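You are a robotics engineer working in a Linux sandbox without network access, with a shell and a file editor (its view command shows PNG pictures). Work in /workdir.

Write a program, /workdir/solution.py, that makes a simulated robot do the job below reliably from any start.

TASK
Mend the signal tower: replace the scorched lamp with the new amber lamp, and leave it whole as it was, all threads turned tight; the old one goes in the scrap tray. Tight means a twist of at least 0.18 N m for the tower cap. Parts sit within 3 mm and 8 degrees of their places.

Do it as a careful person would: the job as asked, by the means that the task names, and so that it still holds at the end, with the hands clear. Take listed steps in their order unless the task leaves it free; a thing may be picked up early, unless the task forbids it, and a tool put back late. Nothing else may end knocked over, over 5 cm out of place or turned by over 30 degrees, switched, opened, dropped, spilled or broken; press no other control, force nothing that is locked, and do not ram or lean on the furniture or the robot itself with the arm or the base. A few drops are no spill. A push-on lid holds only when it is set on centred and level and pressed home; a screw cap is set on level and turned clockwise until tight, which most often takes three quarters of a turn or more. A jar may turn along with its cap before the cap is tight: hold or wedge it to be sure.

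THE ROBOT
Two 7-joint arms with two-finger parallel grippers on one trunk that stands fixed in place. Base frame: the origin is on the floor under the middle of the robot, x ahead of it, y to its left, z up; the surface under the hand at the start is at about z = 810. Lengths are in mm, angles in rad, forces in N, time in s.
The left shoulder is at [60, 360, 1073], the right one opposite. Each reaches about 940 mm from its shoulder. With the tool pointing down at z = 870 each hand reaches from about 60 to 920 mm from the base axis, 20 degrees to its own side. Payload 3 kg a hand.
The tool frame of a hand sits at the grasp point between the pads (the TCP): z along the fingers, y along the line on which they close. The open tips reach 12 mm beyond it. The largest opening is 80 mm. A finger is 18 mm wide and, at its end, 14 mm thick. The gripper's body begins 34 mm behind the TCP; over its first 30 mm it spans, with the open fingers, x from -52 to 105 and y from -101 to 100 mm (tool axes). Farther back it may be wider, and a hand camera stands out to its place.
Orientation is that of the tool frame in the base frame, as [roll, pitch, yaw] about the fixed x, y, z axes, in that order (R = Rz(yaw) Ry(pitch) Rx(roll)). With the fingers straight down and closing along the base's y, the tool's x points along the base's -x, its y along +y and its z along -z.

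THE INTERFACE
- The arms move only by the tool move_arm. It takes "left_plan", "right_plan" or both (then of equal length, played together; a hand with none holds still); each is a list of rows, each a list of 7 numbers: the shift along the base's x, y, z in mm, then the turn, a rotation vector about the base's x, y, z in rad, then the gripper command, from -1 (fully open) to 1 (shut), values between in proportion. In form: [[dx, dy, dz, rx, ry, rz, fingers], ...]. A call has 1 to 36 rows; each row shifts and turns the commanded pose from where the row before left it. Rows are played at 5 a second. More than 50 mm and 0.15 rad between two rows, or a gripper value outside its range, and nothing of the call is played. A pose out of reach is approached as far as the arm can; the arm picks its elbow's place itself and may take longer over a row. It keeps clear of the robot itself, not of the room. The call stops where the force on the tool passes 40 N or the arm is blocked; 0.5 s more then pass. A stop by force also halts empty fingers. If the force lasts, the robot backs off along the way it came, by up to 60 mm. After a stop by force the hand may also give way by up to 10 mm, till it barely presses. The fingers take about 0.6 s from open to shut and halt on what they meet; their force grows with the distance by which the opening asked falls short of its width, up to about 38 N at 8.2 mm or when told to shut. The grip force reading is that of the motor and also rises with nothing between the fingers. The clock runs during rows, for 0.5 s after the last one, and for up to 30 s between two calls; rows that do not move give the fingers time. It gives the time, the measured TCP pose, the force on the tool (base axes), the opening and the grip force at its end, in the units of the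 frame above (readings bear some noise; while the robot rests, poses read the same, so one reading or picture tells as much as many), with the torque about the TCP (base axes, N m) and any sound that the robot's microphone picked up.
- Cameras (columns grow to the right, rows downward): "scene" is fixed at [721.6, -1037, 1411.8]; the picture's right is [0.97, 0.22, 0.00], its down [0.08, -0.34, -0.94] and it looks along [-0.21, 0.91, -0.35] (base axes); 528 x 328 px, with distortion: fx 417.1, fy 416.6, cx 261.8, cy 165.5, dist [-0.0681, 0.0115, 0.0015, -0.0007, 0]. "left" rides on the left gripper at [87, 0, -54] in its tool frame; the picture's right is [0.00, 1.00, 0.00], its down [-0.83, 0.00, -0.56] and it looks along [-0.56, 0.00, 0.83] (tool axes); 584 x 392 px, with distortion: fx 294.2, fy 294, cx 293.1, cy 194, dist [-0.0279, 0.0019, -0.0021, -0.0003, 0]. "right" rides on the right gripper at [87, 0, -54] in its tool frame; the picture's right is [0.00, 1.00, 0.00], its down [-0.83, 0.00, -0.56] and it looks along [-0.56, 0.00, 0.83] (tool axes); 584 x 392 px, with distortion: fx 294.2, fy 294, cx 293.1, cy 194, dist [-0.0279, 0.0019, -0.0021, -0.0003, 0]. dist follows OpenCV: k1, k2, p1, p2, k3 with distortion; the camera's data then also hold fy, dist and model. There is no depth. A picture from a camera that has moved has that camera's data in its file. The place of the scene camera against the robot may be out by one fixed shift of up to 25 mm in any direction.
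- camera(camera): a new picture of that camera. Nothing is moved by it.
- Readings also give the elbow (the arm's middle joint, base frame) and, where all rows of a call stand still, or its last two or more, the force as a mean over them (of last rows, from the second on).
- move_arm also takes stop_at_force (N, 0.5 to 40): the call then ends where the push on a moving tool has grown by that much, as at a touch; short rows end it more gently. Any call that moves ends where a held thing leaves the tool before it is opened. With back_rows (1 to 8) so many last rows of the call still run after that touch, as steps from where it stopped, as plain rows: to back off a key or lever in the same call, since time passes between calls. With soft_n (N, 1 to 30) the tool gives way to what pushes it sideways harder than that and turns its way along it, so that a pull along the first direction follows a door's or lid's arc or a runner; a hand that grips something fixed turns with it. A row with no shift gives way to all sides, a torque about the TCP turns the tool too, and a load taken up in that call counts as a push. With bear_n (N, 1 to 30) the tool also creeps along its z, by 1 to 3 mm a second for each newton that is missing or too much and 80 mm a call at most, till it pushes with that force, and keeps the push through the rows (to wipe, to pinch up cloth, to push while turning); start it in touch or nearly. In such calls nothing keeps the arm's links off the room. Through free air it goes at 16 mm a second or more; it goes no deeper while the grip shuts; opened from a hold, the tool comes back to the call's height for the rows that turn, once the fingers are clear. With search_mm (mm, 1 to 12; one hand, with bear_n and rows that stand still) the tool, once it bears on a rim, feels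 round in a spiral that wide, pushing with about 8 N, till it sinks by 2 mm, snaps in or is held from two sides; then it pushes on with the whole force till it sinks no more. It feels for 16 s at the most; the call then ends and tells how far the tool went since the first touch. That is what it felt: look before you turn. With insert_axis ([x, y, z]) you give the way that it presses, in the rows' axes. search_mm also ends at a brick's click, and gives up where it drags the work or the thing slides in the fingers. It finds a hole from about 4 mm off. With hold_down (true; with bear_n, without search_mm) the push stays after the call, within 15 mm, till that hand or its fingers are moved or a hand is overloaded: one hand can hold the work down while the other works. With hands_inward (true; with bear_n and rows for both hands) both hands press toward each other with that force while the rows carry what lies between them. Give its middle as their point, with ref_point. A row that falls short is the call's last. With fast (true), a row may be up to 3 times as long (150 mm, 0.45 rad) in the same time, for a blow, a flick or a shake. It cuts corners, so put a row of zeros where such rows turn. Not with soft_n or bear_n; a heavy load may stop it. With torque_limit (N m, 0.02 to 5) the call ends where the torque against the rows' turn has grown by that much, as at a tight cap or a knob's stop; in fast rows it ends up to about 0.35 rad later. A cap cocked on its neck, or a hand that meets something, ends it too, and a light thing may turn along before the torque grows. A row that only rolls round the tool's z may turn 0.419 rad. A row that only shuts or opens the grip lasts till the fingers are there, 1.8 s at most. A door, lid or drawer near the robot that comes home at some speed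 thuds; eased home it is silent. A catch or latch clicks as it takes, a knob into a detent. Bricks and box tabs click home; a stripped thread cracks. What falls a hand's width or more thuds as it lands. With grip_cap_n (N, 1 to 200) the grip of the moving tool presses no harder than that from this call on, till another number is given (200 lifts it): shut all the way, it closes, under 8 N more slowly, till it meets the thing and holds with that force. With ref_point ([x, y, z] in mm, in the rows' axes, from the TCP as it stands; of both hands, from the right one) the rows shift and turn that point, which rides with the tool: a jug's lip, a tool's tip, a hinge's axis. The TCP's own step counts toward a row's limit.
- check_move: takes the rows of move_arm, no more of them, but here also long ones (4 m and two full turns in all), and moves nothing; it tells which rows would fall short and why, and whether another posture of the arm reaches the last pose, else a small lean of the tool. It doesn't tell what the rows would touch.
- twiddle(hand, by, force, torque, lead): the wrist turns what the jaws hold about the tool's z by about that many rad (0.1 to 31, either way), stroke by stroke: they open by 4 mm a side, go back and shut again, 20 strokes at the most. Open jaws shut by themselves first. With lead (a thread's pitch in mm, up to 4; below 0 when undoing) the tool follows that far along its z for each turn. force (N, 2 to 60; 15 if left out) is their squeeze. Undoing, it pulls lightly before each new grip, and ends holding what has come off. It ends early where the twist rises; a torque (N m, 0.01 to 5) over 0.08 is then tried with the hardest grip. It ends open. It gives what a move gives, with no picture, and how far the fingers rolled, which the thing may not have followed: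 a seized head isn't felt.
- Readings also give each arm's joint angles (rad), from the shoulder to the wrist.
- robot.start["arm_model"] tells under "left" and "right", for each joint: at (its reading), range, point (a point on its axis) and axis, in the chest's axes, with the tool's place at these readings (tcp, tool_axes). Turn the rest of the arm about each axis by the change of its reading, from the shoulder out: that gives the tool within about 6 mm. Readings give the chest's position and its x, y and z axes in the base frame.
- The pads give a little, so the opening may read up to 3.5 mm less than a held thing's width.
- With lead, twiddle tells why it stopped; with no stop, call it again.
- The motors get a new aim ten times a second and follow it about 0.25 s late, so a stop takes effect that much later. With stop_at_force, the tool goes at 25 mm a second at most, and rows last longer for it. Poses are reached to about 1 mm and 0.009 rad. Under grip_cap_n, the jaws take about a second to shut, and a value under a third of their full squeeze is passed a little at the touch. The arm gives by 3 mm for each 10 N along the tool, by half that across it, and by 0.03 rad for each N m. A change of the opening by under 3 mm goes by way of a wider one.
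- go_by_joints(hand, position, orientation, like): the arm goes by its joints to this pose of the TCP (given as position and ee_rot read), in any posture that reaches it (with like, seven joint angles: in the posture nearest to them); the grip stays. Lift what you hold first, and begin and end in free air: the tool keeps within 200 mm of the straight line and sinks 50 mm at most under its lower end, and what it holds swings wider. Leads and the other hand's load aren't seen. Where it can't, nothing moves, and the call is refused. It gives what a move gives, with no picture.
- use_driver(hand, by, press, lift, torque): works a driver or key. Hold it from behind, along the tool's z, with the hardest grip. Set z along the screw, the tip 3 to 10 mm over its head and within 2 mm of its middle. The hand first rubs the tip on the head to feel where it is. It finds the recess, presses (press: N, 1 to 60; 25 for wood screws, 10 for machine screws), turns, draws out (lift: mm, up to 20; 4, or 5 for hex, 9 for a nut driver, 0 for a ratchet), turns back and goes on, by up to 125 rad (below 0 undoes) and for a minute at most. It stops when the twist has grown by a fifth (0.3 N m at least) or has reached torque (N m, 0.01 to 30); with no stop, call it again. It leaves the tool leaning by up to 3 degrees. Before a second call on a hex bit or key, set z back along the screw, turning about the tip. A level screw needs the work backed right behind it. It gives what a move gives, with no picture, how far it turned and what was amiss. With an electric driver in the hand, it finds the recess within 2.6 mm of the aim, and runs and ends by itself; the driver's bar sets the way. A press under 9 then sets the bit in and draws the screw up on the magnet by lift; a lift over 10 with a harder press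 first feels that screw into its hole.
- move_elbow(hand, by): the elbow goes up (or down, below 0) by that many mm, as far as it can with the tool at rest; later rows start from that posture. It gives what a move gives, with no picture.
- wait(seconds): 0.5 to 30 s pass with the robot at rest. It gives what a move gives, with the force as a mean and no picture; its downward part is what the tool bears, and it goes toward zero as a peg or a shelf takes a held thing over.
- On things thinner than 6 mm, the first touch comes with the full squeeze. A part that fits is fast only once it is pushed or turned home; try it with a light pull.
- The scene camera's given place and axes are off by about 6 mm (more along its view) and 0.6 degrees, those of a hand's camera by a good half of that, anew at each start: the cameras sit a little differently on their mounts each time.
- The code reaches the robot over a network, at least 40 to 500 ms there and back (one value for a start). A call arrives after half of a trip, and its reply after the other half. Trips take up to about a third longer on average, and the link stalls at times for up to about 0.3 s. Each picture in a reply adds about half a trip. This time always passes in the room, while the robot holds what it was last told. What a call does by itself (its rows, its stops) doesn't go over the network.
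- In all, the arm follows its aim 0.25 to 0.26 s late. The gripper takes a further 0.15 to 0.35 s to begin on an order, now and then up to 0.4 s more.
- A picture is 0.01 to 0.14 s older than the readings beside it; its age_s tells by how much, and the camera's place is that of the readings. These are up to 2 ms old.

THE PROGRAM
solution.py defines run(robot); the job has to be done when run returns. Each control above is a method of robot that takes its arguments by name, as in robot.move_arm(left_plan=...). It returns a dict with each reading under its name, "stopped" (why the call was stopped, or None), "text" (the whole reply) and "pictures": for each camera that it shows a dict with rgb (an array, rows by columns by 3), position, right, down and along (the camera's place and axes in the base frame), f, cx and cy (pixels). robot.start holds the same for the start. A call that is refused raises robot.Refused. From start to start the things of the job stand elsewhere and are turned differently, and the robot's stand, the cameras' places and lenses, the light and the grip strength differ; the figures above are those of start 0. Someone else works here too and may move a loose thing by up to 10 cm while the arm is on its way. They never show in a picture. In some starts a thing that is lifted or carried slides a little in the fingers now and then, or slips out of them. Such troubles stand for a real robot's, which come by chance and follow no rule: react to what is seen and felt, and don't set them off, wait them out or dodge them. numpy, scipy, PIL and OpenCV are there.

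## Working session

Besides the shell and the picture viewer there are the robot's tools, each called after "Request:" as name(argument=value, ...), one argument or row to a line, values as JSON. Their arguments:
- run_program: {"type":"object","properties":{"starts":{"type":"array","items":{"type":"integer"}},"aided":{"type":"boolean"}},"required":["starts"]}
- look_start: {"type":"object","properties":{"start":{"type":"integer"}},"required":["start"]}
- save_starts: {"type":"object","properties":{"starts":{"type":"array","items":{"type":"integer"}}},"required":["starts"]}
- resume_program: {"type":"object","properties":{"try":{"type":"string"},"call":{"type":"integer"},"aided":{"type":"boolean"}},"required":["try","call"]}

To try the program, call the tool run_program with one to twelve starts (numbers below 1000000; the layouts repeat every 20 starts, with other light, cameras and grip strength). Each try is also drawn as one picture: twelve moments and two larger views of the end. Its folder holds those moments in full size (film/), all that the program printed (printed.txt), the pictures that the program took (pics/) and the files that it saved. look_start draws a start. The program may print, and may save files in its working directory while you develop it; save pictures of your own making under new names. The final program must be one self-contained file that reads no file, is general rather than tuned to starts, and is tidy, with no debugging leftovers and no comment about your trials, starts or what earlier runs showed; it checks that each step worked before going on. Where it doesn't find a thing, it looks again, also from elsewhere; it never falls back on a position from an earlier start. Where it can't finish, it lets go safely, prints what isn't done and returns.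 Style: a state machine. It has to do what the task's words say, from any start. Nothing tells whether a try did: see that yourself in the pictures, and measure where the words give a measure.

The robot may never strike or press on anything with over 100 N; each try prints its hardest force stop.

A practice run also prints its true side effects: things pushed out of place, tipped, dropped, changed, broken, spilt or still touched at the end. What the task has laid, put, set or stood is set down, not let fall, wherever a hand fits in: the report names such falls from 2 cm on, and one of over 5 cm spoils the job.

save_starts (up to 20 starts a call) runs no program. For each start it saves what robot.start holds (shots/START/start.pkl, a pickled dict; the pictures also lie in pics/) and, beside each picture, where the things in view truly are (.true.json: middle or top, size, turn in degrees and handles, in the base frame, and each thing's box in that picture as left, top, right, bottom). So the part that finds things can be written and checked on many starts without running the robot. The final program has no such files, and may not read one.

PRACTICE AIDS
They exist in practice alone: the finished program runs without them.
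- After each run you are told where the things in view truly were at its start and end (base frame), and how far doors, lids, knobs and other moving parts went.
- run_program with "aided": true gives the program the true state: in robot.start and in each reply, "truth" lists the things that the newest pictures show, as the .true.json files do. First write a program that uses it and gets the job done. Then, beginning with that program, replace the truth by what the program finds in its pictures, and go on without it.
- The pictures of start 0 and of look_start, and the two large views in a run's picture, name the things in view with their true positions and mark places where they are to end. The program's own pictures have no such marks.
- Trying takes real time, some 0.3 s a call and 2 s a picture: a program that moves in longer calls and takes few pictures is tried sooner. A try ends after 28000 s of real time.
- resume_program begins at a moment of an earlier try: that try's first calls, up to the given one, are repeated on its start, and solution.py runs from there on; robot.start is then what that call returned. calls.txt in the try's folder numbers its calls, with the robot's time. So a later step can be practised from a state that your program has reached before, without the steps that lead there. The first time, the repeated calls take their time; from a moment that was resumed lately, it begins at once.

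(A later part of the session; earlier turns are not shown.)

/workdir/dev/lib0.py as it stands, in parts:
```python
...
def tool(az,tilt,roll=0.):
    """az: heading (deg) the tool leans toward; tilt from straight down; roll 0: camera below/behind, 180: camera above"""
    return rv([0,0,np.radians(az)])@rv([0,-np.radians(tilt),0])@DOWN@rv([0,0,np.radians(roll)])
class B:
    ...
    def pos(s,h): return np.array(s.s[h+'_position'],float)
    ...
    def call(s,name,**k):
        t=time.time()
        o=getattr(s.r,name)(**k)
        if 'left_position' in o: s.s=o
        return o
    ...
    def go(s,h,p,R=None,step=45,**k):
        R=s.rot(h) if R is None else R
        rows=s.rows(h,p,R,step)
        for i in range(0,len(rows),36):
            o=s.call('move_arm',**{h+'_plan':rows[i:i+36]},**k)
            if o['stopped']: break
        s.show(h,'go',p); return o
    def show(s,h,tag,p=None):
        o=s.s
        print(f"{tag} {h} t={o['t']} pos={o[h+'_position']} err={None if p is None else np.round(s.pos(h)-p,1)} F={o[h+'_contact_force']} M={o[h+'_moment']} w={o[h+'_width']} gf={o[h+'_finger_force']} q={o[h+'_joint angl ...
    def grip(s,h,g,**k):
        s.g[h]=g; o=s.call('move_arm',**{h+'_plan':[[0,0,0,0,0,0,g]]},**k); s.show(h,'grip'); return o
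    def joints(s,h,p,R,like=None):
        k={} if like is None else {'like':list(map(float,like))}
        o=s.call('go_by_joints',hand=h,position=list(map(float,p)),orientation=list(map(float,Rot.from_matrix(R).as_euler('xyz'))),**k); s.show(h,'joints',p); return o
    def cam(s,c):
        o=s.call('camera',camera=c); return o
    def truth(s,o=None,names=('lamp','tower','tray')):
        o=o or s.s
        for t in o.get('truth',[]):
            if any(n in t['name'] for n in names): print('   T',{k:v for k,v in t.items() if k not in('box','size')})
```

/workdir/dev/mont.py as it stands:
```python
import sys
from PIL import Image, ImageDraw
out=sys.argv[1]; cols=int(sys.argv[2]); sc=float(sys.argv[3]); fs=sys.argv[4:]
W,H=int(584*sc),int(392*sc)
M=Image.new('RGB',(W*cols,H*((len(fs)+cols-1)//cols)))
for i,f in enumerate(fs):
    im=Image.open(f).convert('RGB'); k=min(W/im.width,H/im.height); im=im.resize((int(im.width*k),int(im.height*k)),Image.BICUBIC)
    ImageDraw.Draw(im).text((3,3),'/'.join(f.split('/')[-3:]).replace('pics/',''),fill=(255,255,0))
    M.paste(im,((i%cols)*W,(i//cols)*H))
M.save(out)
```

View /workdir/dev/m.png

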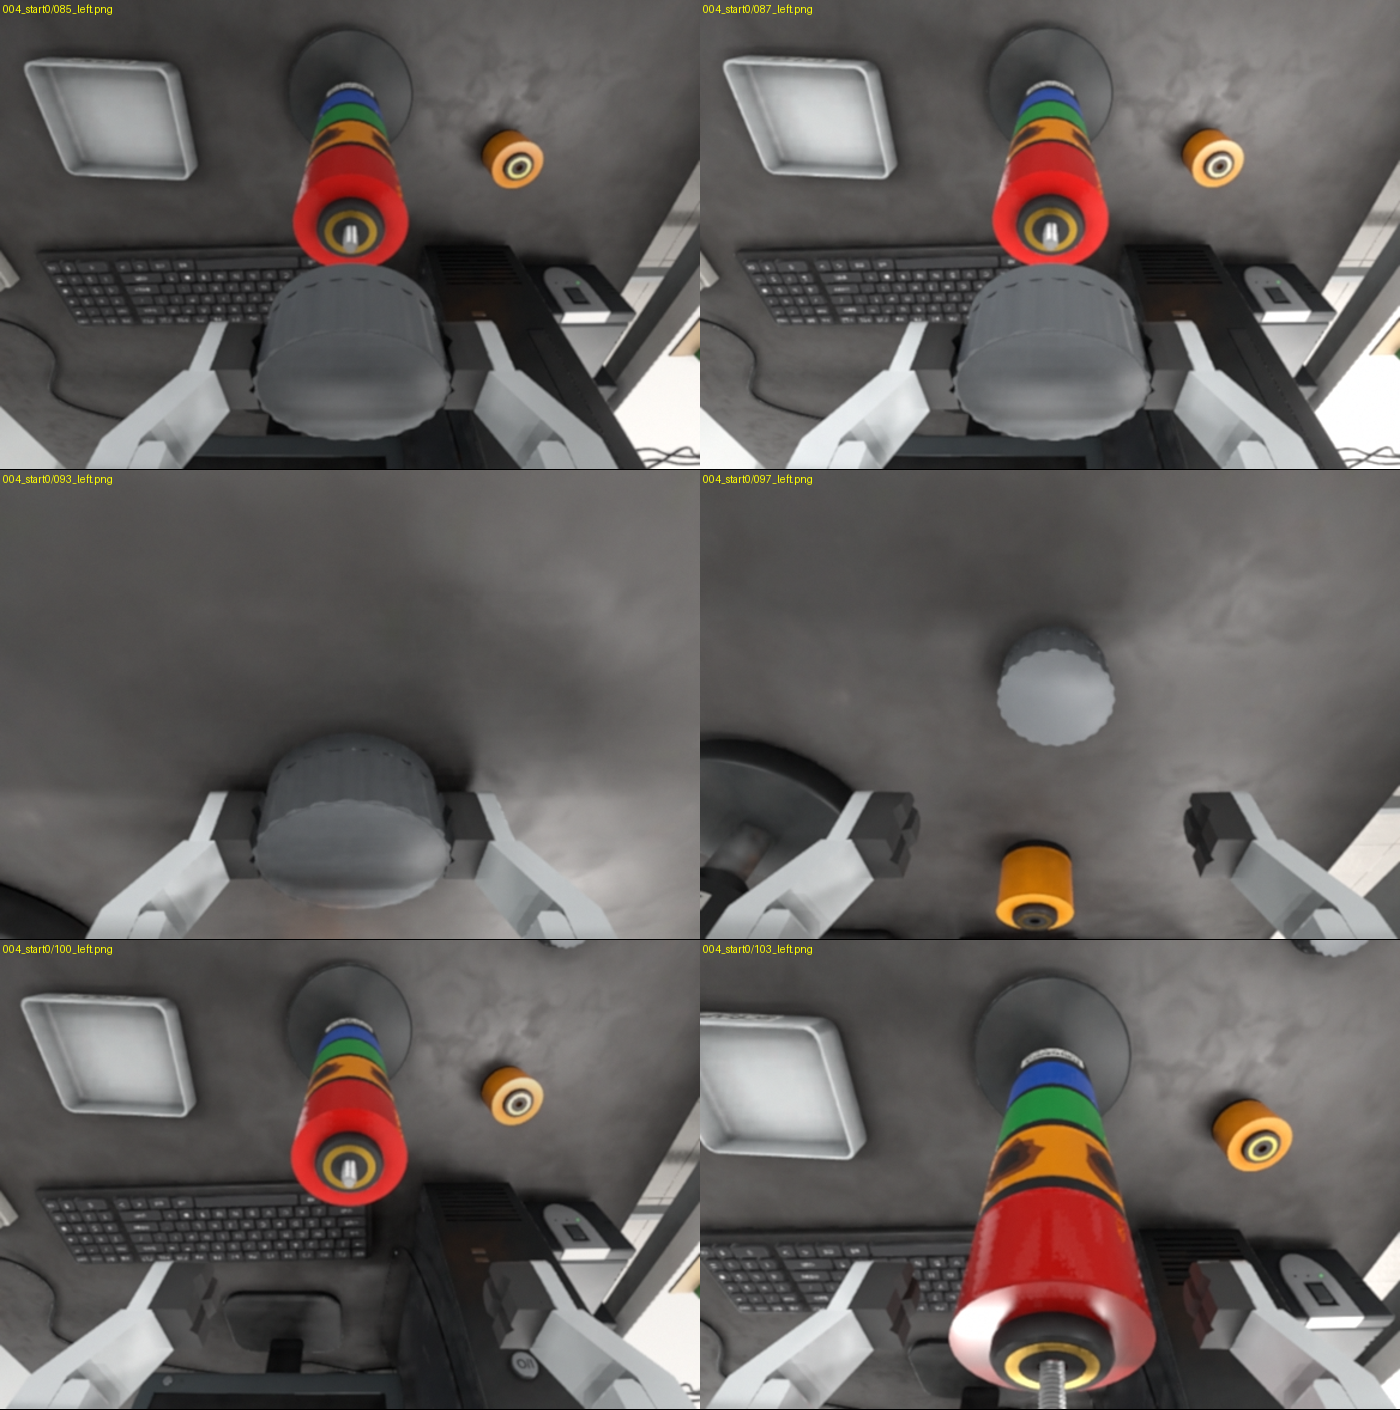

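```bash
cd /workdir; cat > dev/e4.py <<'E'
def run(robot):
    b=B(robot)
    T=np.array([580,80,0.])
    z=lambda v:np.array([0,0,v])
    o=b.call('wait',seconds=2); print('empty',o['left_mean force'])
    b.grip('left',1)
    b.go('left',T+z(1100),step=10); b.go('left',T+z(1120))
    o=b.call('wait',seconds=2); print('red',o['left_mean force'])
    b.truth(b.cam('left'),('red','base'))
    P=np.array([480,360,0])
    b.go('left',P+z(1120)); b.go('left',P+z(850))
    b.go('left',P+z(825),stop_at_force=3)
    b.grip('left',-1); b.go('left',P+z(900)); b.truth(b.cam('left'),('red',))
    b.go('left',P+z(1150))
    R=tool(-28,45,180)
    b.joints('left',[520,150,1200],R,like=[0.4,-0.2,0,2.2,0,0.5,-3.1])
    b.go('left',T+z(1120),R); b.cam('left')
    a=R[:,2]
    G=T+z(997)
    b.go('left',G-60*a+z(0)); b.cam('left')
    b.go('left',G,stop_at_force=3); b.go('left',G); b.cam('left'); b.cam('scene')
    b.grip('left',1); b.cam('left')
    b.go('left',T+z(1110),step=10); b.truth(b.cam('left'),('scorch','base'))
    for dx in (0,1,2,3,4,6):
        b.go('left',T+z(1100)+[0,dx,0]); b.go('left',T+z(1100)+[0,dx,0])
        b.truth(b.cam('scene'),('scorch',))
        b.go('left',T+z(1060)+[0,dx,0],stop_at_force=3); print('offset',dx)
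        b.go('left',b.pos('left')*[1,1,0]+z(1100))
    b.truth(b.cam('scene'),('scorch','base'))
    for t in b.s.get('truth',[]): print(t)
E
cat dev/lib0.py dev/e4.py > solution.py
```

```text
(no output)
```

Request:
resume_program(
  try="004_start0",
  call=93,
  aided=true,
)

```text
start 0: the program ran to its end; ended at 165 s after 57 calls; force stops 0; side effects: st worn is still touched; picture: runs/005_start0/film.png
truly, at the start (base frame, mm): blue lamp middle [580.0, 80.0, 916.0], turned -90.0 degrees; green lamp middle [580.0, 80.0, 954.0], turned -90.0 degrees; amber lamp middle [638.0, 248.0, 831.0], turned -41.0 degrees; red lamp middle [580.0, 80.0, 1030.0], turned -90.0 degrees; tower cap middle [580.0, 80.0, 1059.0], turned -90.0 degrees; scorched lamp middle [580.0, 80.0, 992.0], turned -90.0 degrees; scrap tray top [600.0, -150.0, 814.0], turned -93.0 degrees; near mouse wheel middle [800.0, 214.0, 1142.0], turned to 0.0 degrees (shut 0.0, open 360.0); near mouse middle [818.0, 237.0, 1137.0], turned -128.0 degrees; near computer button middle [758.0, 208.0, 1048.0], slid to -0.0 (shut 0.0, open 2.0); scrap tray middle [600.0, -150.0, 825.0], turned -93.0 degrees; stabiliser button middle [789.0, 346.0, 879.0], slid to -0.0 (shut 0.0, open 2.0); signal tower base middle [580.0, 80.0, 937.0], turned -90.0 degrees
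truly, at the end (base frame, mm): blue lamp middle [580.0, 80.0, 917.0], turned -90.0 degrees; green lamp middle [580.0, 80.0, 955.0], turned -90.0 degrees; amber lamp middle [638.0, 248.0, 831.0], turned -41.0 degrees; red lamp middle [480.0, 361.0, 831.0], turned -90.0 degrees; tower cap middle [480.0, 260.0, 822.0], turned 1.0 degrees; scorched lamp middle [581.0, 87.0, 1096.0], turned -89.0 degrees; scrap tray top [600.0, -150.0, 814.0], turned -93.0 degrees; signal tower base middle [580.0, 80.0, 937.0], turned -90.0 degrees; near mouse middle [818.0, 237.0, 1137.0], turned -128.0 degrees; scrap tray middle [600.0, -150.0, 825.0], turned -93.0 degrees; stabiliser button middle [789.0, 346.0, 879.0], slid to -0.0 (shut 0.0, open 2.0); keyboard middle [830.0, -110.0, 823.0], turned -88.0 degrees; microfibre cloth middle [503.0, -441.0, 829.0]
truly, parts that move: near mouse wheel turns from 0 (shut) to 360 (open) degrees: 0 at the start, 0 to 0 on the way, 0 at the end; near computer button slides from 0 (shut) to 2 (open) mm: -0 at the start, -0 to -0 on the way, -0 at the end; stabiliser button slides from 0 (shut) to 2 (open) mm: -0 at the start, -0 to -0 on the way, -0 at the end
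tool got
offset 6
go left t=165.0 pos=[580.5, 86.7, 1099.8] err=[-0.1  0.2 -0.2] F=[0.0, 0.2, -0.4] M=[-0.01, -0.02, 0.02] w=49.5 gf=37.6 q=[0.499, -0.106, -0.003, 2.457, 0.086, 0.005, -3.218] stop=None
   T {'name': 'scorched lamp', 'centre': [581.0, 87.0, 1096.0], 'yaw': -89.0, 'tilt': 0, 'foot_top_z': [1074.0, 1117.0]}
   T {'name': 'signal tower base', 'centre': [580.0, 80.0, 937.0], 'yaw': -90.0, 'tilt': 0, 'foot_top_z': [810.0, 1063.0]}
{'name': 'blue lamp', 'centre': [580.0, 80.0, 917.0], 'size': [50.0, 50.0, 43.0], 'yaw': -90.0, 'tilt': 0, 'foot_top_z': [895.0, 938.0]}
{'name': 'green lamp', 'centre': [580.0, 80.0, 955.0], 'size': [50.0, 50.0, 43.0], 'yaw': -90.0, 'tilt': 0, 'foot_top_z': [933.0, 976.0]}
{'name': 'amber lamp', 'centre': [638.0, 248.0, 831.0], 'size': [50.0, 50.0, 43.0], 'yaw': -41.0, 'tilt': 0, 'foot_top_z': [810.0, 853.0]}
{'name': 'red lamp', 'centre': [480.0, 361.0, 831.0], 'size': [50.0, 50.0, 43.0], 'yaw': -90.0, 'tilt': 0, 'foot_top_z': [810.0, 853.0]}
{'name': 'tower cap', 'centre': [480.0, 260.0, 822.0], 'size': [50.0, 50.0, 24.0], 'yaw': 1.0, 'tilt': 0, 'foot_top_z': [810.0, 834.0]}
{'name': 'scorched lamp', 'centre': [581.0, 86.0, 1095.0], 'size': [50.0, 50.0, 43.0], 'yaw': -89.0, 'tilt': 0, 'foot_top_z': [1074.0, 1117.0]}
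{'name': 'scrap tray', 'top': [600.0, -150.0, 814.0], 'size': [120.0, 100.0], 'yaw': -93.0}
{'name': 'near computer button', 'centre': [758.0, 208.0, 1048.0], 'handles': [[756.0, 208.0, 1048.0]], 'moves': 'slides', 'axis': [1.0, 0.0, 0.0], 'now': -0.0, 'shut_open': [0.0, 2.0]}
{'name': 'signal tower base', 'centre': [580.0, 80.0, 937.0], 'size': [120.0, 120.0, 253.0], 'yaw': -90.0, 'tilt': 0, 'foot_top_z': [810.0, 1063.0]}
{'name': 'near mouse', 'centre': [818.0, 237.0, 1137.0], 'size': [110.0, 61.0, 39.0], 'yaw': -128.0, 'tilt': 0, 'foot_top_z': [1118.0, 1156.0]}
{'name': 'scrap tray', 'centre': [600.0, -150.0, 825.0], 'size': [130.0, 110.0, 30.0], 'yaw': -93.0, 'tilt': 0, 'foot_top_z': [810.0, 840.0]}
{'name': 'stabiliser button', 'centre': [789.0, 346.0, 879.0], 'handles': [[788.0, 346.0, 879.0]], 'moves': 'slides', 'axis': [1.0, 0.0, 0.0], 'now': -0.0, 'shut_open': [0.0, 2.0]}
{'name': 'keyboard', 'centre': [830.0, -110.0, 823.0], 'size': [440.0, 135.0, 26.0], 'yaw': -88.0, 'tilt': 0, 'foot_top_z': [810.0, 836.0]}
{'name': 'microfibre cloth', 'centre': [503.0, -441.0, 829.0], 'corners': [[600.0, -475.0, 813.0], [541.0, -330.0, 813.0], [355.0, -372.0, 809.0], [441.0, -554.0, 823.0]], 'top_z': 876.0}
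```

```bash
cd /workdir; cat > dev/pp.sh <<'E'
#!/bin/bash
grep -v "^{" runs/$1/printed.txt | sed -e 's/ q=.*stop=/ stop=/' -e 's/err=None//' -e 's/ stop=None//' -e 's/stopped in row/row/' | cut -c1-${2:-150}
E
chmod +x dev/pp.sh; dev/pp.sh 005_start0 | cut -c1-140;  ls runs/005_start0/pics/*.png; python3 dev/mont.py dev/m.png 3 1 $(ls runs/005_start0/pics/*left.png | tail -7) $(ls runs/005_start0/pics/*scene.png | tail -8 | head -2)
```

```text
empty [-0.33, -0.08, 0.03]
grip left t=107.3 pos=[580.3, 80.0, 1037.6]  F=[-0.3, 0.3, 1.3] M=[0.01, -0.02, -0.03] w=49.3 gf=37.9
go left t=109.3 pos=[579.8, 79.7, 1099.3] err=[-0.2 -0.3 -0.7] F=[0.7, -0.1, -1.0] M=[0.02, 0.0, 0.02] w=49.3 gf=38.1
go left t=110.1 pos=[580.0, 80.0, 1119.1] err=[ 0.   0.  -0.9] F=[0.6, 0.2, -0.2] M=[0.0, 0.03, 0.01] w=49.3 gf=38.0
red [-0.03, -0.09, -0.47]
   T {'name': 'red lamp', 'centre': [580.0, 80.0, 1113.0], 'yaw': -90.0, 'tilt': 0, 'foot_top_z': [1091.0, 1134.0]}
   T {'name': 'signal tower base', 'centre': [580.0, 80.0, 937.0], 'yaw': -90.0, 'tilt': 0, 'foot_top_z': [810.0, 1063.0]}
go left t=115.5 pos=[480.7, 358.9, 1119.3] err=[ 0.7 -1.1 -0.7] F=[-0.1, 0.1, 0.6] M=[0.0, 0.03, 0.04] w=49.3 gf=38.1
go left t=118.0 pos=[479.8, 362.9, 851.0] err=[-0.2  2.9  1. ] F=[0.3, 0.2, -1.4] M=[-0.01, -0.01, 0.01] w=49.3 gf=37.9
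go left t=119.5 pos=[479.7, 360.7, 838.5] err=[-0.3  0.7 13.5] F=[-0.5, 0.7, 0.0] M=[-0.01, 0.03, 0.0] w=49.3 gf=37.7 stop=row 1 (left hand)
grip left t=120.6 pos=[479.7, 360.7, 838.5]  F=[0.1, 0.1, 0.5] M=[-0.02, -0.01, 0.01] w=79.6 gf=0.0
go left t=121.6 pos=[480.1, 359.7, 899.9] err=[ 0.1 -0.3 -0.1] F=[0.3, 0.0, 0.4] M=[-0.01, -0.02, -0.02] w=79.6 gf=0.1
   T {'name': 'red lamp', 'centre': [480.0, 361.0, 831.0], 'yaw': -90.0, 'tilt': 0, 'foot_top_z': [810.0, 853.0]}
go left t=123.5 pos=[479.9, 359.2, 1148.9] err=[-0.1 -0.8 -1.1] F=[0.1, 1.0, 0.0] M=[-0.04, -0.04, -0.01] w=79.6 gf=0.1
joints left t=128.4 pos=[519.7, 149.8, 1199.9] err=[-0.3 -0.2 -0.1] F=[0.0, -0.4, 0.3] M=[0.0, 0.01, -0.01] w=79.6 gf=0.1
go left t=129.5 pos=[579.5, 79.8, 1121.3] err=[-0.5 -0.2  1.3] F=[0.7, 0.5, 1.4] M=[-0.04, 0.03, -0.05] w=79.6 gf=0.1
go left t=130.8 pos=[543.0, 99.9, 1039.1] err=[ 0.5 -0.  -0.3] F=[1.4, 0.5, 0.4] M=[-0.02, -0.01, 0.0] w=79.6 gf=0.1
go left t=133.9 pos=[580.3, 80.4, 996.0] err=[ 0.3  0.4 -1. ] F=[-0.9, -0.4, -0.1] M=[0.01, 0.0, 0.03] w=79.6 gf=0.0
go left t=134.7 pos=[580.0, 80.7, 997.0] err=[0.  0.7 0. ] F=[0.2, -0.4, 0.2] M=[-0.01, -0.01, -0.03] w=79.6 gf=0.1
grip left t=136.8 pos=[580.0, 80.6, 997.0]  F=[-0.1, -0.2, 0.0] M=[-0.04, 0.0, -0.02] w=49.5 gf=37.7
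go left t=139.8 pos=[580.1, 80.1, 1109.7] err=[ 0.1  0.1 -0.3] F=[0.3, 0.7, -0.2] M=[0.02, 0.01, 0.01] w=49.5 gf=37.5
   T {'name': 'scorched lamp', 'centre': [581.0, 80.0, 1105.0], 'yaw': -89.0, 'tilt': 0, 'foot_top_z': [1084.0, 1127.0]}
   T {'name': 'signal tower base', 'centre': [580.0, 80.0, 937.0], 'yaw': -90.0, 'tilt': 0, 'foot_top_z': [810.0, 1063.0]}
go left t=140.7 pos=[580.0, 80.1, 1100.0] err=[0.  0.1 0. ] F=[-0.3, -0.6, -0.7] M=[-0.01, 0.01, 0.01] w=49.5 gf=37.2
go left t=141.5 pos=[580.1, 80.1, 1100.3] err=[0.1 0.1 0.3] F=[0.5, 0.2, -0.4] M=[0.03, 0.03, -0.02] w=49.5 gf=38.1
   T {'name': 'scorched lamp', 'centre': [581.0, 80.0, 1096.0], 'yaw': -89.0, 'tilt': 0, 'foot_top_z': [1074.0, 1117.0]}
go left t=143.3 pos=[580.2, 79.8, 1081.6] err=[ 0.2 -0.2 21.6] F=[-0.6, 0.4, -0.1] M=[0.02, -0.01, 0.04] w=49.5 gf=38.0 stop=row 1 (left han
offset 0
go left t=144.0 pos=[580.0, 79.6, 1099.4] err=[-0.2 -0.2 -0.6] F=[0.7, -0.6, -1.5] M=[0.01, -0.01, -0.04] w=49.5 gf=37.7
go left t=144.8 pos=[579.9, 81.1, 1100.1] err=[-0.1  0.1  0.1] F=[-0.3, 0.2, -0.6] M=[-0.02, -0.04, 0.01] w=49.5 gf=37.6
go left t=145.6 pos=[580.0, 81.3, 1100.5] err=[0.  0.3 0.5] F=[0.3, 0.6, -0.1] M=[0.03, 0.0, 0.0] w=49.5 gf=37.8
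   T {'name': 'scorched lamp', 'centre': [580.0, 81.0, 1096.0], 'yaw': -89.0, 'tilt': 0, 'foot_top_z': [1075.0, 1118.0]}
go left t=147.9 pos=[579.8, 80.9, 1058.8] err=[-0.2 -0.1 -1.2] F=[-0.4, -0.4, -0.1] M=[0.02, 0.02, -0.02] w=49.5 gf=37.8
offset 1
go left t=148.6 pos=[579.5, 80.4, 1100.0] err=[-0.3 -0.5  0. ] F=[0.2, 0.0, -1.6] M=[0.0, -0.02, 0.01] w=49.5 gf=37.6
go left t=149.4 pos=[580.3, 82.2, 1100.4] err=[0.3 0.2 0.4] F=[1.5, -0.3, -0.5] M=[0.02, 0.03, -0.02] w=49.5 gf=38.1
go left t=150.2 pos=[579.7, 82.2, 1100.2] err=[-0.3  0.2  0.2] F=[-0.7, 0.2, -0.3] M=[0.03, 0.02, -0.03] w=49.5 gf=38.3
   T {'name': 'scorched lamp', 'centre': [580.0, 82.0, 1096.0], 'yaw': -89.0, 'tilt': 0, 'foot_top_z': [1074.0, 1117.0]}
go left t=152.0 pos=[579.9, 82.0, 1081.7] err=[-0.1  0.  21.7] F=[-0.1, -0.6, 0.0] M=[-0.02, 0.01, -0.01] w=49.5 gf=37.7 stop=row 1 (left ha
offset 2
go left t=152.8 pos=[580.7, 82.0, 1099.6] err=[ 0.8  0.  -0.4] F=[-0.2, -0.7, -0.7] M=[-0.01, 0.0, -0.01] w=49.5 gf=37.4
go left t=153.5 pos=[579.4, 83.0, 1100.4] err=[-0.6  0.   0.4] F=[-0.2, 0.2, -1.4] M=[0.03, -0.01, 0.05] w=49.5 gf=37.7
go left t=154.3 pos=[580.4, 83.0, 1100.0] err=[0.4 0.  0. ] F=[-0.7, 0.3, -0.6] M=[0.02, 0.02, 0.03] w=49.5 gf=38.3
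   T {'name': 'scorched lamp', 'centre': [581.0, 83.0, 1095.0], 'yaw': -89.0, 'tilt': 0, 'foot_top_z': [1074.0, 1117.0]}
go left t=156.1 pos=[579.2, 82.3, 1081.9] err=[-0.8 -0.7 21.9] F=[-0.4, -0.5, -1.0] M=[0.02, 0.01, 0.03] w=49.5 gf=38.1 stop=row 1 (left han
offset 3
go left t=157.0 pos=[579.4, 83.1, 1099.9] err=[ 0.2  0.8 -0.1] F=[0.2, -0.5, 0.1] M=[0.02, 0.02, 0.03] w=49.5 gf=38.0
go left t=157.8 pos=[580.1, 83.8, 1099.7] err=[ 0.1 -0.2 -0.3] F=[-0.6, -0.5, 0.0] M=[0.03, 0.0, 0.04] w=49.5 gf=37.6
go left t=158.5 pos=[580.3, 84.1, 1099.8] err=[ 0.3  0.1 -0.2] F=[-1.4, -0.1, 0.1] M=[0.01, -0.01, -0.01] w=49.5 gf=37.9
   T {'name': 'scorched lamp', 'centre': [581.0, 84.0, 1095.0], 'yaw': -89.0, 'tilt': 0, 'foot_top_z': [1074.0, 1117.0]}
go left t=160.2 pos=[580.1, 84.4, 1083.4] err=[ 0.1  0.4 23.4] F=[1.3, 0.1, 0.5] M=[-0.03, -0.02, 0.0] w=49.5 gf=38.2 stop=row 1 (left hand)
offset 4
go left t=161.0 pos=[580.4, 84.0, 1099.6] err=[ 0.3 -0.4 -0.4] F=[0.4, -0.1, -0.8] M=[-0.03, 0.03, -0.04] w=49.5 gf=38.2
go left t=161.8 pos=[579.7, 85.5, 1100.3] err=[-0.3 -0.5  0.3] F=[-0.9, -0.6, -2.2] M=[-0.03, 0.0, 0.02] w=49.5 gf=38.2
go left t=162.6 pos=[579.7, 85.5, 1100.3] err=[-0.3 -0.5  0.3] F=[0.3, 0.3, -0.2] M=[0.05, 0.01, -0.05] w=49.5 gf=37.9
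   T {'name': 'scorched lamp', 'centre': [581.0, 85.0, 1096.0], 'yaw': -89.0, 'tilt': 0, 'foot_top_z': [1074.0, 1117.0]}
go left t=164.2 pos=[580.6, 86.5, 1083.6] err=[ 0.6  0.5 23.6] F=[0.0, -1.1, -0.3] M=[-0.03, -0.02, -0.01] w=49.5 gf=37.4 stop=row 1 (left h
offset 6
go left t=165.0 pos=[580.5, 86.7, 1099.8] err=[-0.1  0.2 -0.2] F=[0.0, 0.2, -0.4] M=[-0.01, -0.02, 0.02] w=49.5 gf=37.6
   T {'name': 'scorched lamp', 'centre': [581.0, 87.0, 1096.0], 'yaw': -89.0, 'tilt': 0, 'foot_top_z': [1074.0, 1117.0]}
   T {'name': 'signal tower base', 'centre': [580.0, 80.0, 937.0], 'yaw': -90.0, 'tilt': 0, 'foot_top_z': [810.0, 1063.0]}
runs/005_start0/pics/111_left.png
runs/005_start0/pics/119_left.png
runs/005_start0/pics/126_left.png
runs/005_start0/pics/131_left.png
runs/005_start0/pics/133_left.png
runs/005_start0/pics/136_left.png
runs/005_start0/pics/137_scene.png
runs/005_start0/pics/139_left.png
runs/005_start0/pics/141_left.png
runs/005_start0/pics/144_scene.png
runs/005_start0/pics/149_scene.png
runs/005_start0/pics/154_scene.png
runs/005_start0/pics/159_scene.png
runs/005_start0/pics/164_scene.png
runs/005_start0/pics/169_scene.png
runs/005_start0/pics/172_scene.png
```

View /workdir/dev/m.png

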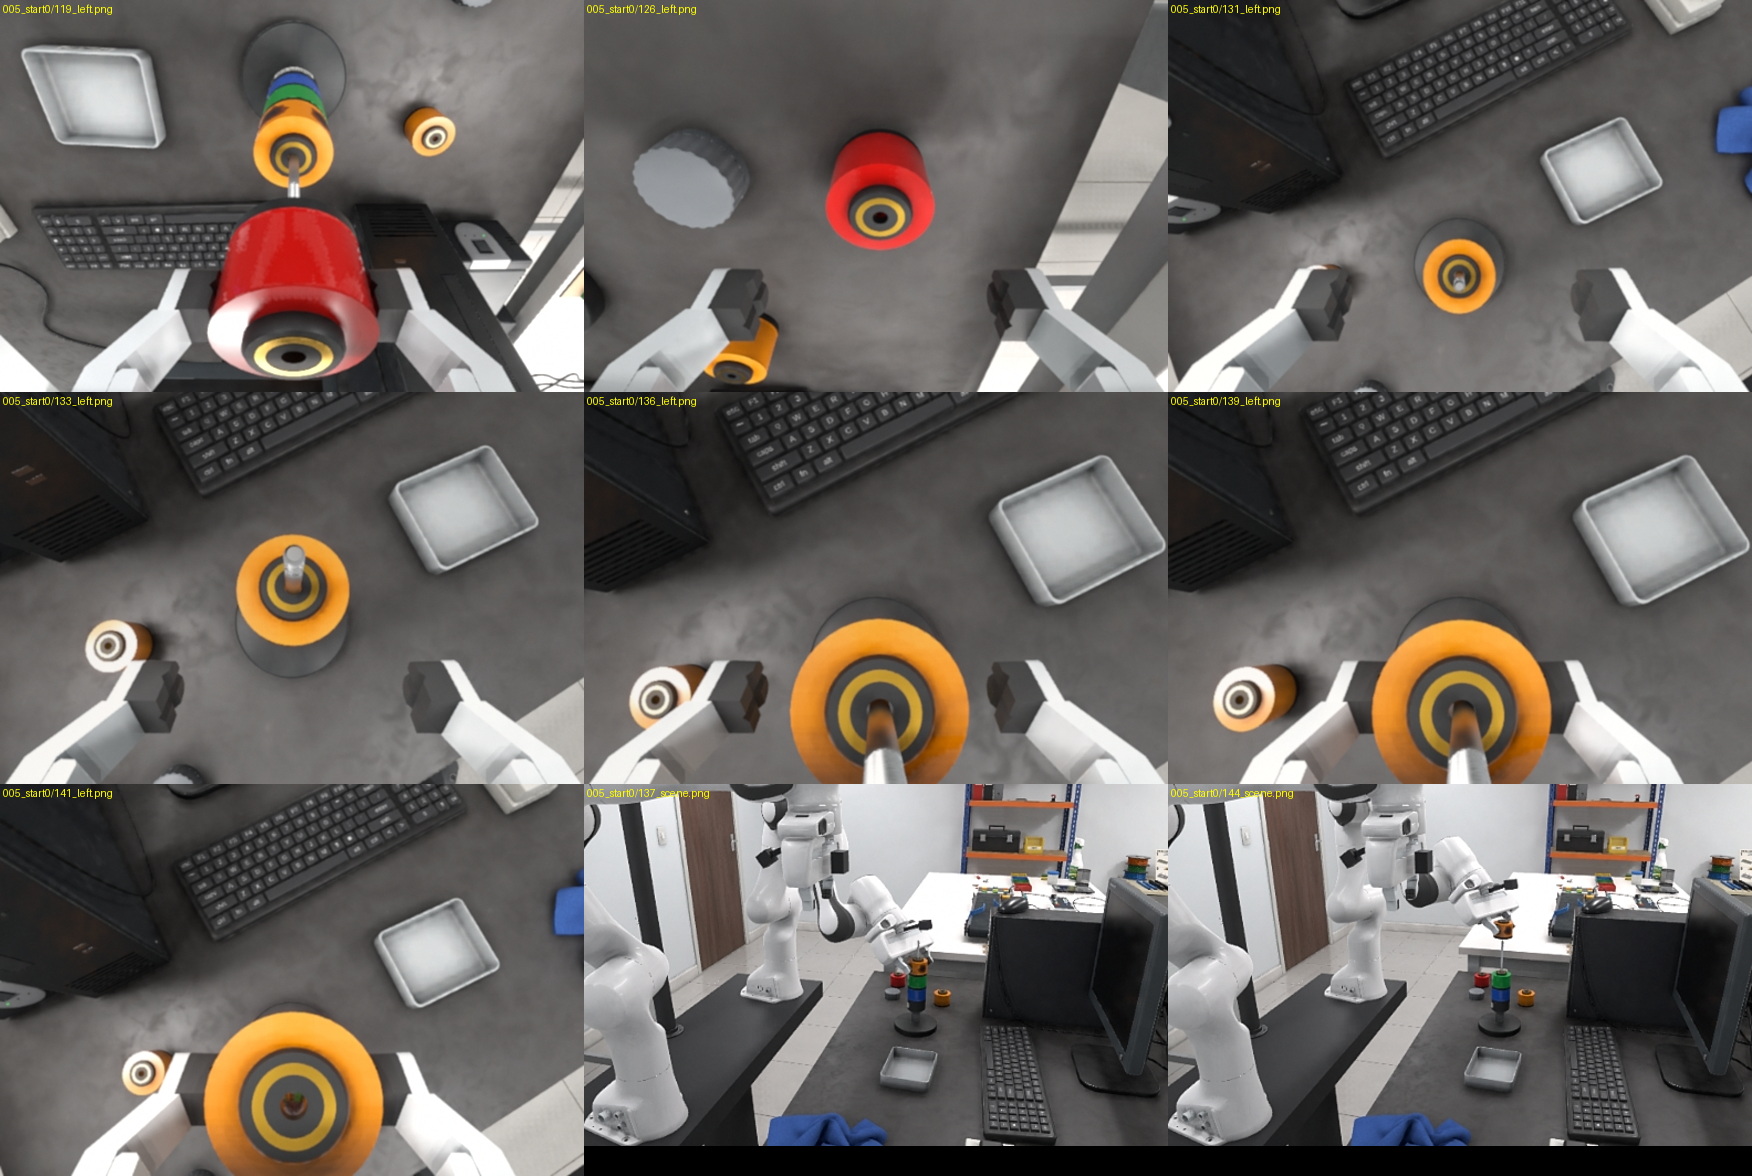

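```bash
cd /workdir; cat > dev/e5.py <<'E'
def run(robot):
    b=B(robot)
    T=np.array([580,80,0.])
    z=lambda v:np.array([0,0,v])
    def extra(o): print('   ',[l for l in o['text'].split('\n') if not l.startswith(('left_','right_','chest','t:','left joints'))])
    for mode in ('search','soft','plain'):
      for d in ([0,3,0],[-3,0,0],[3,-3,0]):
        print('---',mode,d)
        b.go('left',T+z(1090)+d); b.go('left',T+z(1090)+d)
        b.go('left',T+z(1070)+d,stop_at_force=2,step=5)
        if mode=='search':
            o=b.call('move_arm',left_plan=[[0,0,0,0,0,0,1]]*3,bear_n=4,search_mm=6,insert_axis=[0,0,-1])
        elif mode=='soft':
            o=b.call('move_arm',left_plan=[[0,0,-1,0,0,0,1]]*10,soft_n=1,stop_at_force=10)
        else:
            o=b.call('move_arm',left_plan=[[0,0,-1.5,0,0,0,1]]+[[0,0,0,0,0,0,1]]*5)
            print(o['left_mean force'])
        b.show('left',mode); extra(o); print(o['left_ee_rot'])
        b.truth(b.cam('scene'),('scorch','base'))
        b.go('left',b.pos('left')*[1,1,0]+z(1095),tool(-28,45,180))
E
cat dev/lib0.py dev/e5.py > solution.py; tail -1 runs/005_start0/calls.txt
```

```text
150 165.1 s camera
```

Request:
resume_program(
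  try="005_start0",
  call=150,
  aided=true,
)

```text
start 0: the program ran to its end; ended at 242 s after 54 calls; force stops 0; side effects: st worn is still touched; picture: runs/006_start0/film.png
truly, at the start (base frame, mm): blue lamp middle [580.0, 80.0, 916.0], turned -90.0 degrees; green lamp middle [580.0, 80.0, 954.0], turned -90.0 degrees; amber lamp middle [638.0, 248.0, 831.0], turned -41.0 degrees; red lamp middle [580.0, 80.0, 1030.0], turned -90.0 degrees; tower cap middle [580.0, 80.0, 1059.0], turned -90.0 degrees; scorched lamp middle [580.0, 80.0, 992.0], turned -90.0 degrees; scrap tray top [600.0, -150.0, 814.0], turned -93.0 degrees; near mouse wheel middle [800.0, 214.0, 1142.0], turned to 0.0 degrees (shut 0.0, open 360.0); near mouse middle [818.0, 237.0, 1137.0], turned -128.0 degrees; near computer button middle [758.0, 208.0, 1048.0], slid to -0.0 (shut 0.0, open 2.0); scrap tray middle [600.0, -150.0, 825.0], turned -93.0 degrees; stabiliser button middle [789.0, 346.0, 879.0], slid to -0.0 (shut 0.0, open 2.0); signal tower base middle [580.0, 80.0, 937.0], turned -90.0 degrees
truly, at the end (base frame, mm): blue lamp middle [580.0, 80.0, 917.0], turned -90.0 degrees; green lamp middle [580.0, 80.0, 955.0], turned -90.0 degrees; amber lamp middle [638.0, 248.0, 831.0], turned -41.0 degrees; red lamp middle [480.0, 360.0, 831.0], turned -90.0 degrees; tower cap middle [480.0, 260.0, 822.0], turned 1.0 degrees; scorched lamp middle [584.0, 76.0, 1088.0], turned -90.0 degrees; scrap tray top [600.0, -150.0, 814.0], turned -93.0 degrees; signal tower base middle [580.0, 80.0, 937.0], turned -90.0 degrees; near mouse middle [818.0, 237.0, 1137.0], turned -128.0 degrees; scrap tray middle [600.0, -150.0, 825.0], turned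 -93.0 degrees; stabiliser button middle [789.0, 346.0, 879.0], slid to -0.0 (shut 0.0, open 2.0); keyboard middle [830.0, -110.0, 823.0], turned -88.0 degrees; microfibre cloth middle [503.0, -441.0, 829.0]
truly, parts that move: near mouse wheel turns from 0 (shut) to 360 (open) degrees: 0 at the start, 0 to 0 on the way, 0 at the end; near computer button slides from 0 (shut) to 2 (open) mm: -0 at the start, -0 to -0 on the way, -0 at the end; stabiliser button slides from 0 (shut) to 2 (open) mm: -0 at the start, -0 to -0 on the way, -0 at the end
.1] F=[0.3, 0.4, 1.3] M=[0.01, 0.03, 0.0] w=49.5 gf=37.7 q=[0.85, -0.093, -0.412, 2.452, -0.382, -0.016, -2.824] stop=None
go left t=233.5 pos=[577.8, 80.4, 1081.9] err=[ 0.8  0.4 11.9] F=[0.5, 0.7, 0.5] M=[0.0, 0.0, 0.0] w=49.5 gf=38.5 q=[0.845, -0.072, -0.412, 2.457, -0.384, -0.042, -2.82] stop=stopped in row 4 (left hand): the force on the tool changed by as much as was asked; the commanded pose now lies on the row's line, as far along as the tool got
[1.42, -0.15, 1.98]
plain left t=235.2 pos=[578.2, 80.4, 1081.5] err=None F=[1.9, 0.3, 2.7] M=[0.01, -0.11, -0.01] w=49.5 gf=38.0 q=[0.843, -0.07, -0.41, 2.457, -0.387, -0.045, -2.817] stop=None
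    []
[-3.135, -0.791, -0.494]
   T {'name': 'scorched lamp', 'centre': [579.0, 80.0, 1077.0], 'yaw': -90.0, 'tilt': 0, 'foot_top_z': [1055.0, 1098.0]}
   T {'name': 'signal tower base', 'centre': [580.0, 80.0, 937.0], 'yaw': -90.0, 'tilt': 0, 'foot_top_z': [810.0, 1063.0]}
go left t=236.1 pos=[576.9, 80.0, 1093.7] err=[-1.3 -0.4 -1.3] F=[0.9, -0.4, -0.7] M=[-0.04, -0.02, -0.03] w=49.5 gf=37.2 q=[0.866, -0.101, -0.421, 2.447, -0.358, 0.012, -2.847] stop=None
--- plain [3, -3, 0]
go left t=236.9 pos=[584.2, 77.1, 1091.5] err=[1.2 0.1 1.5] F=[1.5, 0.4, 0.1] M=[-0.04, -0.05, 0.02] w=49.5 gf=38.0 q=[0.894, -0.073, -0.443, 2.428, -0.307, 0.003, -2.889] stop=None
go left t=237.7 pos=[582.9, 76.7, 1088.9] err=[-0.1 -0.3 -1.1] F=[0.5, 0.7, 0.4] M=[0.0, -0.05, -0.01] w=49.5 gf=37.3 q=[0.89, -0.072, -0.44, 2.431, -0.316, -0.002, -2.88] stop=None
go left t=238.8 pos=[582.4, 77.6, 1083.6] err=[-0.6  0.6 13.6] F=[0.3, -0.1, -0.7] M=[-0.04, 0.01, 0.0] w=49.5 gf=37.8 q=[0.887, -0.063, -0.44, 2.438, -0.318, -0.017, -2.876] stop=stopped in row 3 (left hand): the force on the tool changed by as much as was asked; the commanded pose now lies on the row's line, as far along as the tool got
[0.34, 0.16, 2.54]
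plain left t=240.6 pos=[582.4, 77.6, 1083.6] err=None F=[0.7, -0.2, 2.1] M=[0.0, 0.0, -0.02] w=49.5 gf=37.6 q=[0.887, -0.063, -0.44, 2.438, -0.318, -0.019, -2.876] stop=None
    []
[-3.133, -0.778, -0.496]
   T {'name': 'scorched lamp', 'centre': [583.0, 77.0, 1079.0], 'yaw': -90.0, 'tilt': 0, 'foot_top_z': [1057.0, 1101.0]}
   T {'name': 'signal tower base', 'centre': [580.0, 80.0, 937.0], 'yaw': -90.0, 'tilt': 0, 'foot_top_z': [810.0, 1063.0]}
go left t=241.5 pos=[582.9, 76.5, 1093.2] err=[ 0.5 -1.1 -1.8] F=[-0.3, 0.4, -0.6] M=[0.01, -0.02, -0.01] w=49.5 gf=37.3 q=[0.897, -0.08, -0.443, 2.433, -0.298, -0.003, -2.892] stop=None
```

```bash
cd /workdir; dev/pp.sh 006_start0 400 | grep -v "base'" | awk '/^go/{l=$0;next}{if(l!="" && $0!~/^---/)print substr(l,1,75); l=""; print substr($0,1,330)}' 
```

```text
--- search [0, 3, 0]
go left t=168.0 pos=[580.3, 83.5, 1083.6] err=[ 0.3  0.5 13.6] F=[0.2, -0.7
search left t=177.5 pos=[579.7, 80.0, 1027.0]  F=[-0.5, 0.9, 0.8] M=[0.01, 0.03, 0.01] w=49.5 gf=37.5
    ['the left tool went since the first touch: [-0.6, -3.8, -56.8]']
[-3.124, -0.813, -0.45]
   T {'name': 'scorched lamp', 'centre': [580.0, 80.0, 1022.0], 'yaw': -87.0, 'tilt': 2, 'foot_top_z': [1000.0, 1044.0]}
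--- search [-3, 0, 0]
go left t=182.0 pos=[576.6, 80.2, 1083.1] err=[-0.4  0.2 13.1] F=[0.4, 1.0,
search left t=191.3 pos=[579.0, 80.2, 1021.6]  F=[1.3, 0.2, -0.6] M=[0.01, 0.01, 0.03] w=49.5 gf=38.2
    ['the left tool went since the first touch: [1.5, 0.0, -60.8]']
[-3.138, -0.785, -0.49]
   T {'name': 'scorched lamp', 'centre': [580.0, 80.0, 1017.0], 'yaw': -90.0, 'tilt': 0, 'foot_top_z': [995.0, 1038.0]}
--- search [3, -3, 0]
go left t=195.2 pos=[582.7, 76.9, 1083.6] err=[-0.3 -0.1 13.6] F=[-0.5, 0.2
search left t=205.7 pos=[579.8, 79.9, 1023.2]  F=[-0.4, 1.1, -0.1] M=[0.01, 0.01, 0.0] w=49.5 gf=37.8
    ['the left tool went since the first touch: [-3.2, 3.1, -60.3]']
[3.14, -0.782, -0.487]
   T {'name': 'scorched lamp', 'centre': [580.0, 80.0, 1019.0], 'yaw': -90.0, 'tilt': 0, 'foot_top_z': [997.0, 1040.0]}
--- soft [0, 3, 0]
go left t=209.7 pos=[579.2, 82.3, 1082.6] err=[-0.8 -0.7 12.6] F=[-0.3, -0.
soft left t=212.3 pos=[579.7, 81.3, 1073.0]  F=[0.5, 0.0, -0.2] M=[-0.03, 0.01, -0.01] w=49.5 gf=37.6
    []
[3.14, -0.786, -0.487]
   T {'name': 'scorched lamp', 'centre': [580.0, 81.0, 1068.0], 'yaw': -90.0, 'tilt': 0, 'foot_top_z': [1047.0, 1090.0]}
--- soft [-3, 0, 0]
go left t=216.0 pos=[577.2, 80.2, 1082.4] err=[ 0.2  0.2 12.4] F=[1.2, -0.5
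soft left t=218.6 pos=[578.6, 80.3, 1072.6]  F=[0.7, -0.4, -0.3] M=[-0.01, 0.01, 0.0] w=49.5 gf=37.6
    []
[3.141, -0.787, -0.489]
   T {'name': 'scorched lamp', 'centre': [579.0, 80.0, 1068.0], 'yaw': -90.0, 'tilt': 0, 'foot_top_z': [1046.0, 1090.0]}
--- soft [3, -3, 0]
go left t=222.2 pos=[582.9, 76.3, 1083.8] err=[-0.1 -0.7 13.8] F=[1.3, -0.7
soft left t=224.2 pos=[582.8, 76.3, 1083.8]  F=[1.3, 0.2, 0.4] M=[0.02, -0.01, -0.02] w=49.5 gf=38.3 stop=row 7 (left hand): the force on the tool changed by as much as was asked; the commanded pose now lies on the row's line, as far along as the tool got
    ["row 7 (left hand): the force on the tool changed by as much as was asked; the commanded pose now lies on the row's line, as far along as the tool got"]
[-3.141, -0.792, -0.489]
   T {'name': 'scorched lamp', 'centre': [584.0, 76.0, 1079.0], 'yaw': -90.0, 'tilt': 0, 'foot_top_z': [1057.0, 1101.0]}
--- plain [0, 3, 0]
go left t=227.9 pos=[580.3, 83.0, 1083.1] err=[ 0.3  0.  13.1] F=[-0.5, -1.
[0.27, -2.59, 2.24]
plain left t=229.7 pos=[579.9, 83.1, 1083.1]  F=[0.5, -3.7, 1.4] M=[-0.09, 0.0, 0.03] w=49.5 gf=37.4
    []
[3.131, -0.787, -0.482]
   T {'name': 'scorched lamp', 'centre': [580.0, 83.0, 1078.0], 'yaw': -90.0, 'tilt': 0, 'foot_top_z': [1057.0, 1100.0]}
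--- plain [-3, 0, 0]
go left t=233.5 pos=[577.8, 80.4, 1081.9] err=[ 0.8  0.4 11.9] F=[0.5, 0.7,
[1.42, -0.15, 1.98]
plain left t=235.2 pos=[578.2, 80.4, 1081.5]  F=[1.9, 0.3, 2.7] M=[0.01, -0.11, -0.01] w=49.5 gf=38.0
    []
[-3.135, -0.791, -0.494]
   T {'name': 'scorched lamp', 'centre': [579.0, 80.0, 1077.0], 'yaw': -90.0, 'tilt': 0, 'foot_top_z': [1055.0, 1098.0]}
--- plain [3, -3, 0]
go left t=238.8 pos=[582.4, 77.6, 1083.6] err=[-0.6  0.6 13.6] F=[0.3, -0.1
[0.34, 0.16, 2.54]
plain left t=240.6 pos=[582.4, 77.6, 1083.6]  F=[0.7, -0.2, 2.1] M=[0.0, 0.0, -0.02] w=49.5 gf=37.6
    []
[-3.133, -0.778, -0.496]
   T {'name': 'scorched lamp', 'centre': [583.0, 77.0, 1079.0], 'yaw': -90.0, 'tilt': 0, 'foot_top_z': [1057.0, 1101.0]}
```

```bash
cd /workdir; cat > dev/e6.py <<'E'
def run(robot):
    b=B(robot)
    T=np.array([580,80,0.])
    z=lambda v:np.array([0,0,v])
    def extra(o): print('   ',[l for l in o['text'].split('\n') if not l.startswith(('left_','right_','chest','t:','left joints'))])
    b.go('right',[450,-300,1250])
    R0=tool(0,0)
    b.go('left',T+z(1150),R0); b.go('left',T+z(1150),R0)
    b.go('left',T+z(1062),R0); b.go('left',T+z(1062),R0)
    b.grip('left',1)
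    o=b.call('move_arm',left_plan=[[0,0,0,0,0,0.15,1]]*8); b.show('left','undo')
    b.truth(b.cam('scene'),('tower',))
    o=b.call('move_arm',left_plan=[[0,0,0,0,0,-0.1,1]]*7); b.show('left','do')
    for i in range(16):
        o=b.call('move_arm',left_plan=[[0,0,0,0,0,-0.04,1]]*2); b.show('left','tight %.0f'%np.degrees(o['left_ee_rot'][2]))
        t=b.cam('scene')['truth']; print('      ',[(x['name'],x['yaw'],x['centre']) for x in t if 'tower' in x['name']])
        if o['left_moment'][2]>0.7: break
    b.grip('left',-1)
    b.go('left',T+z(1150))
E
cat dev/lib0.py dev/e6.py > solution.py
```

```text
(no output)
```

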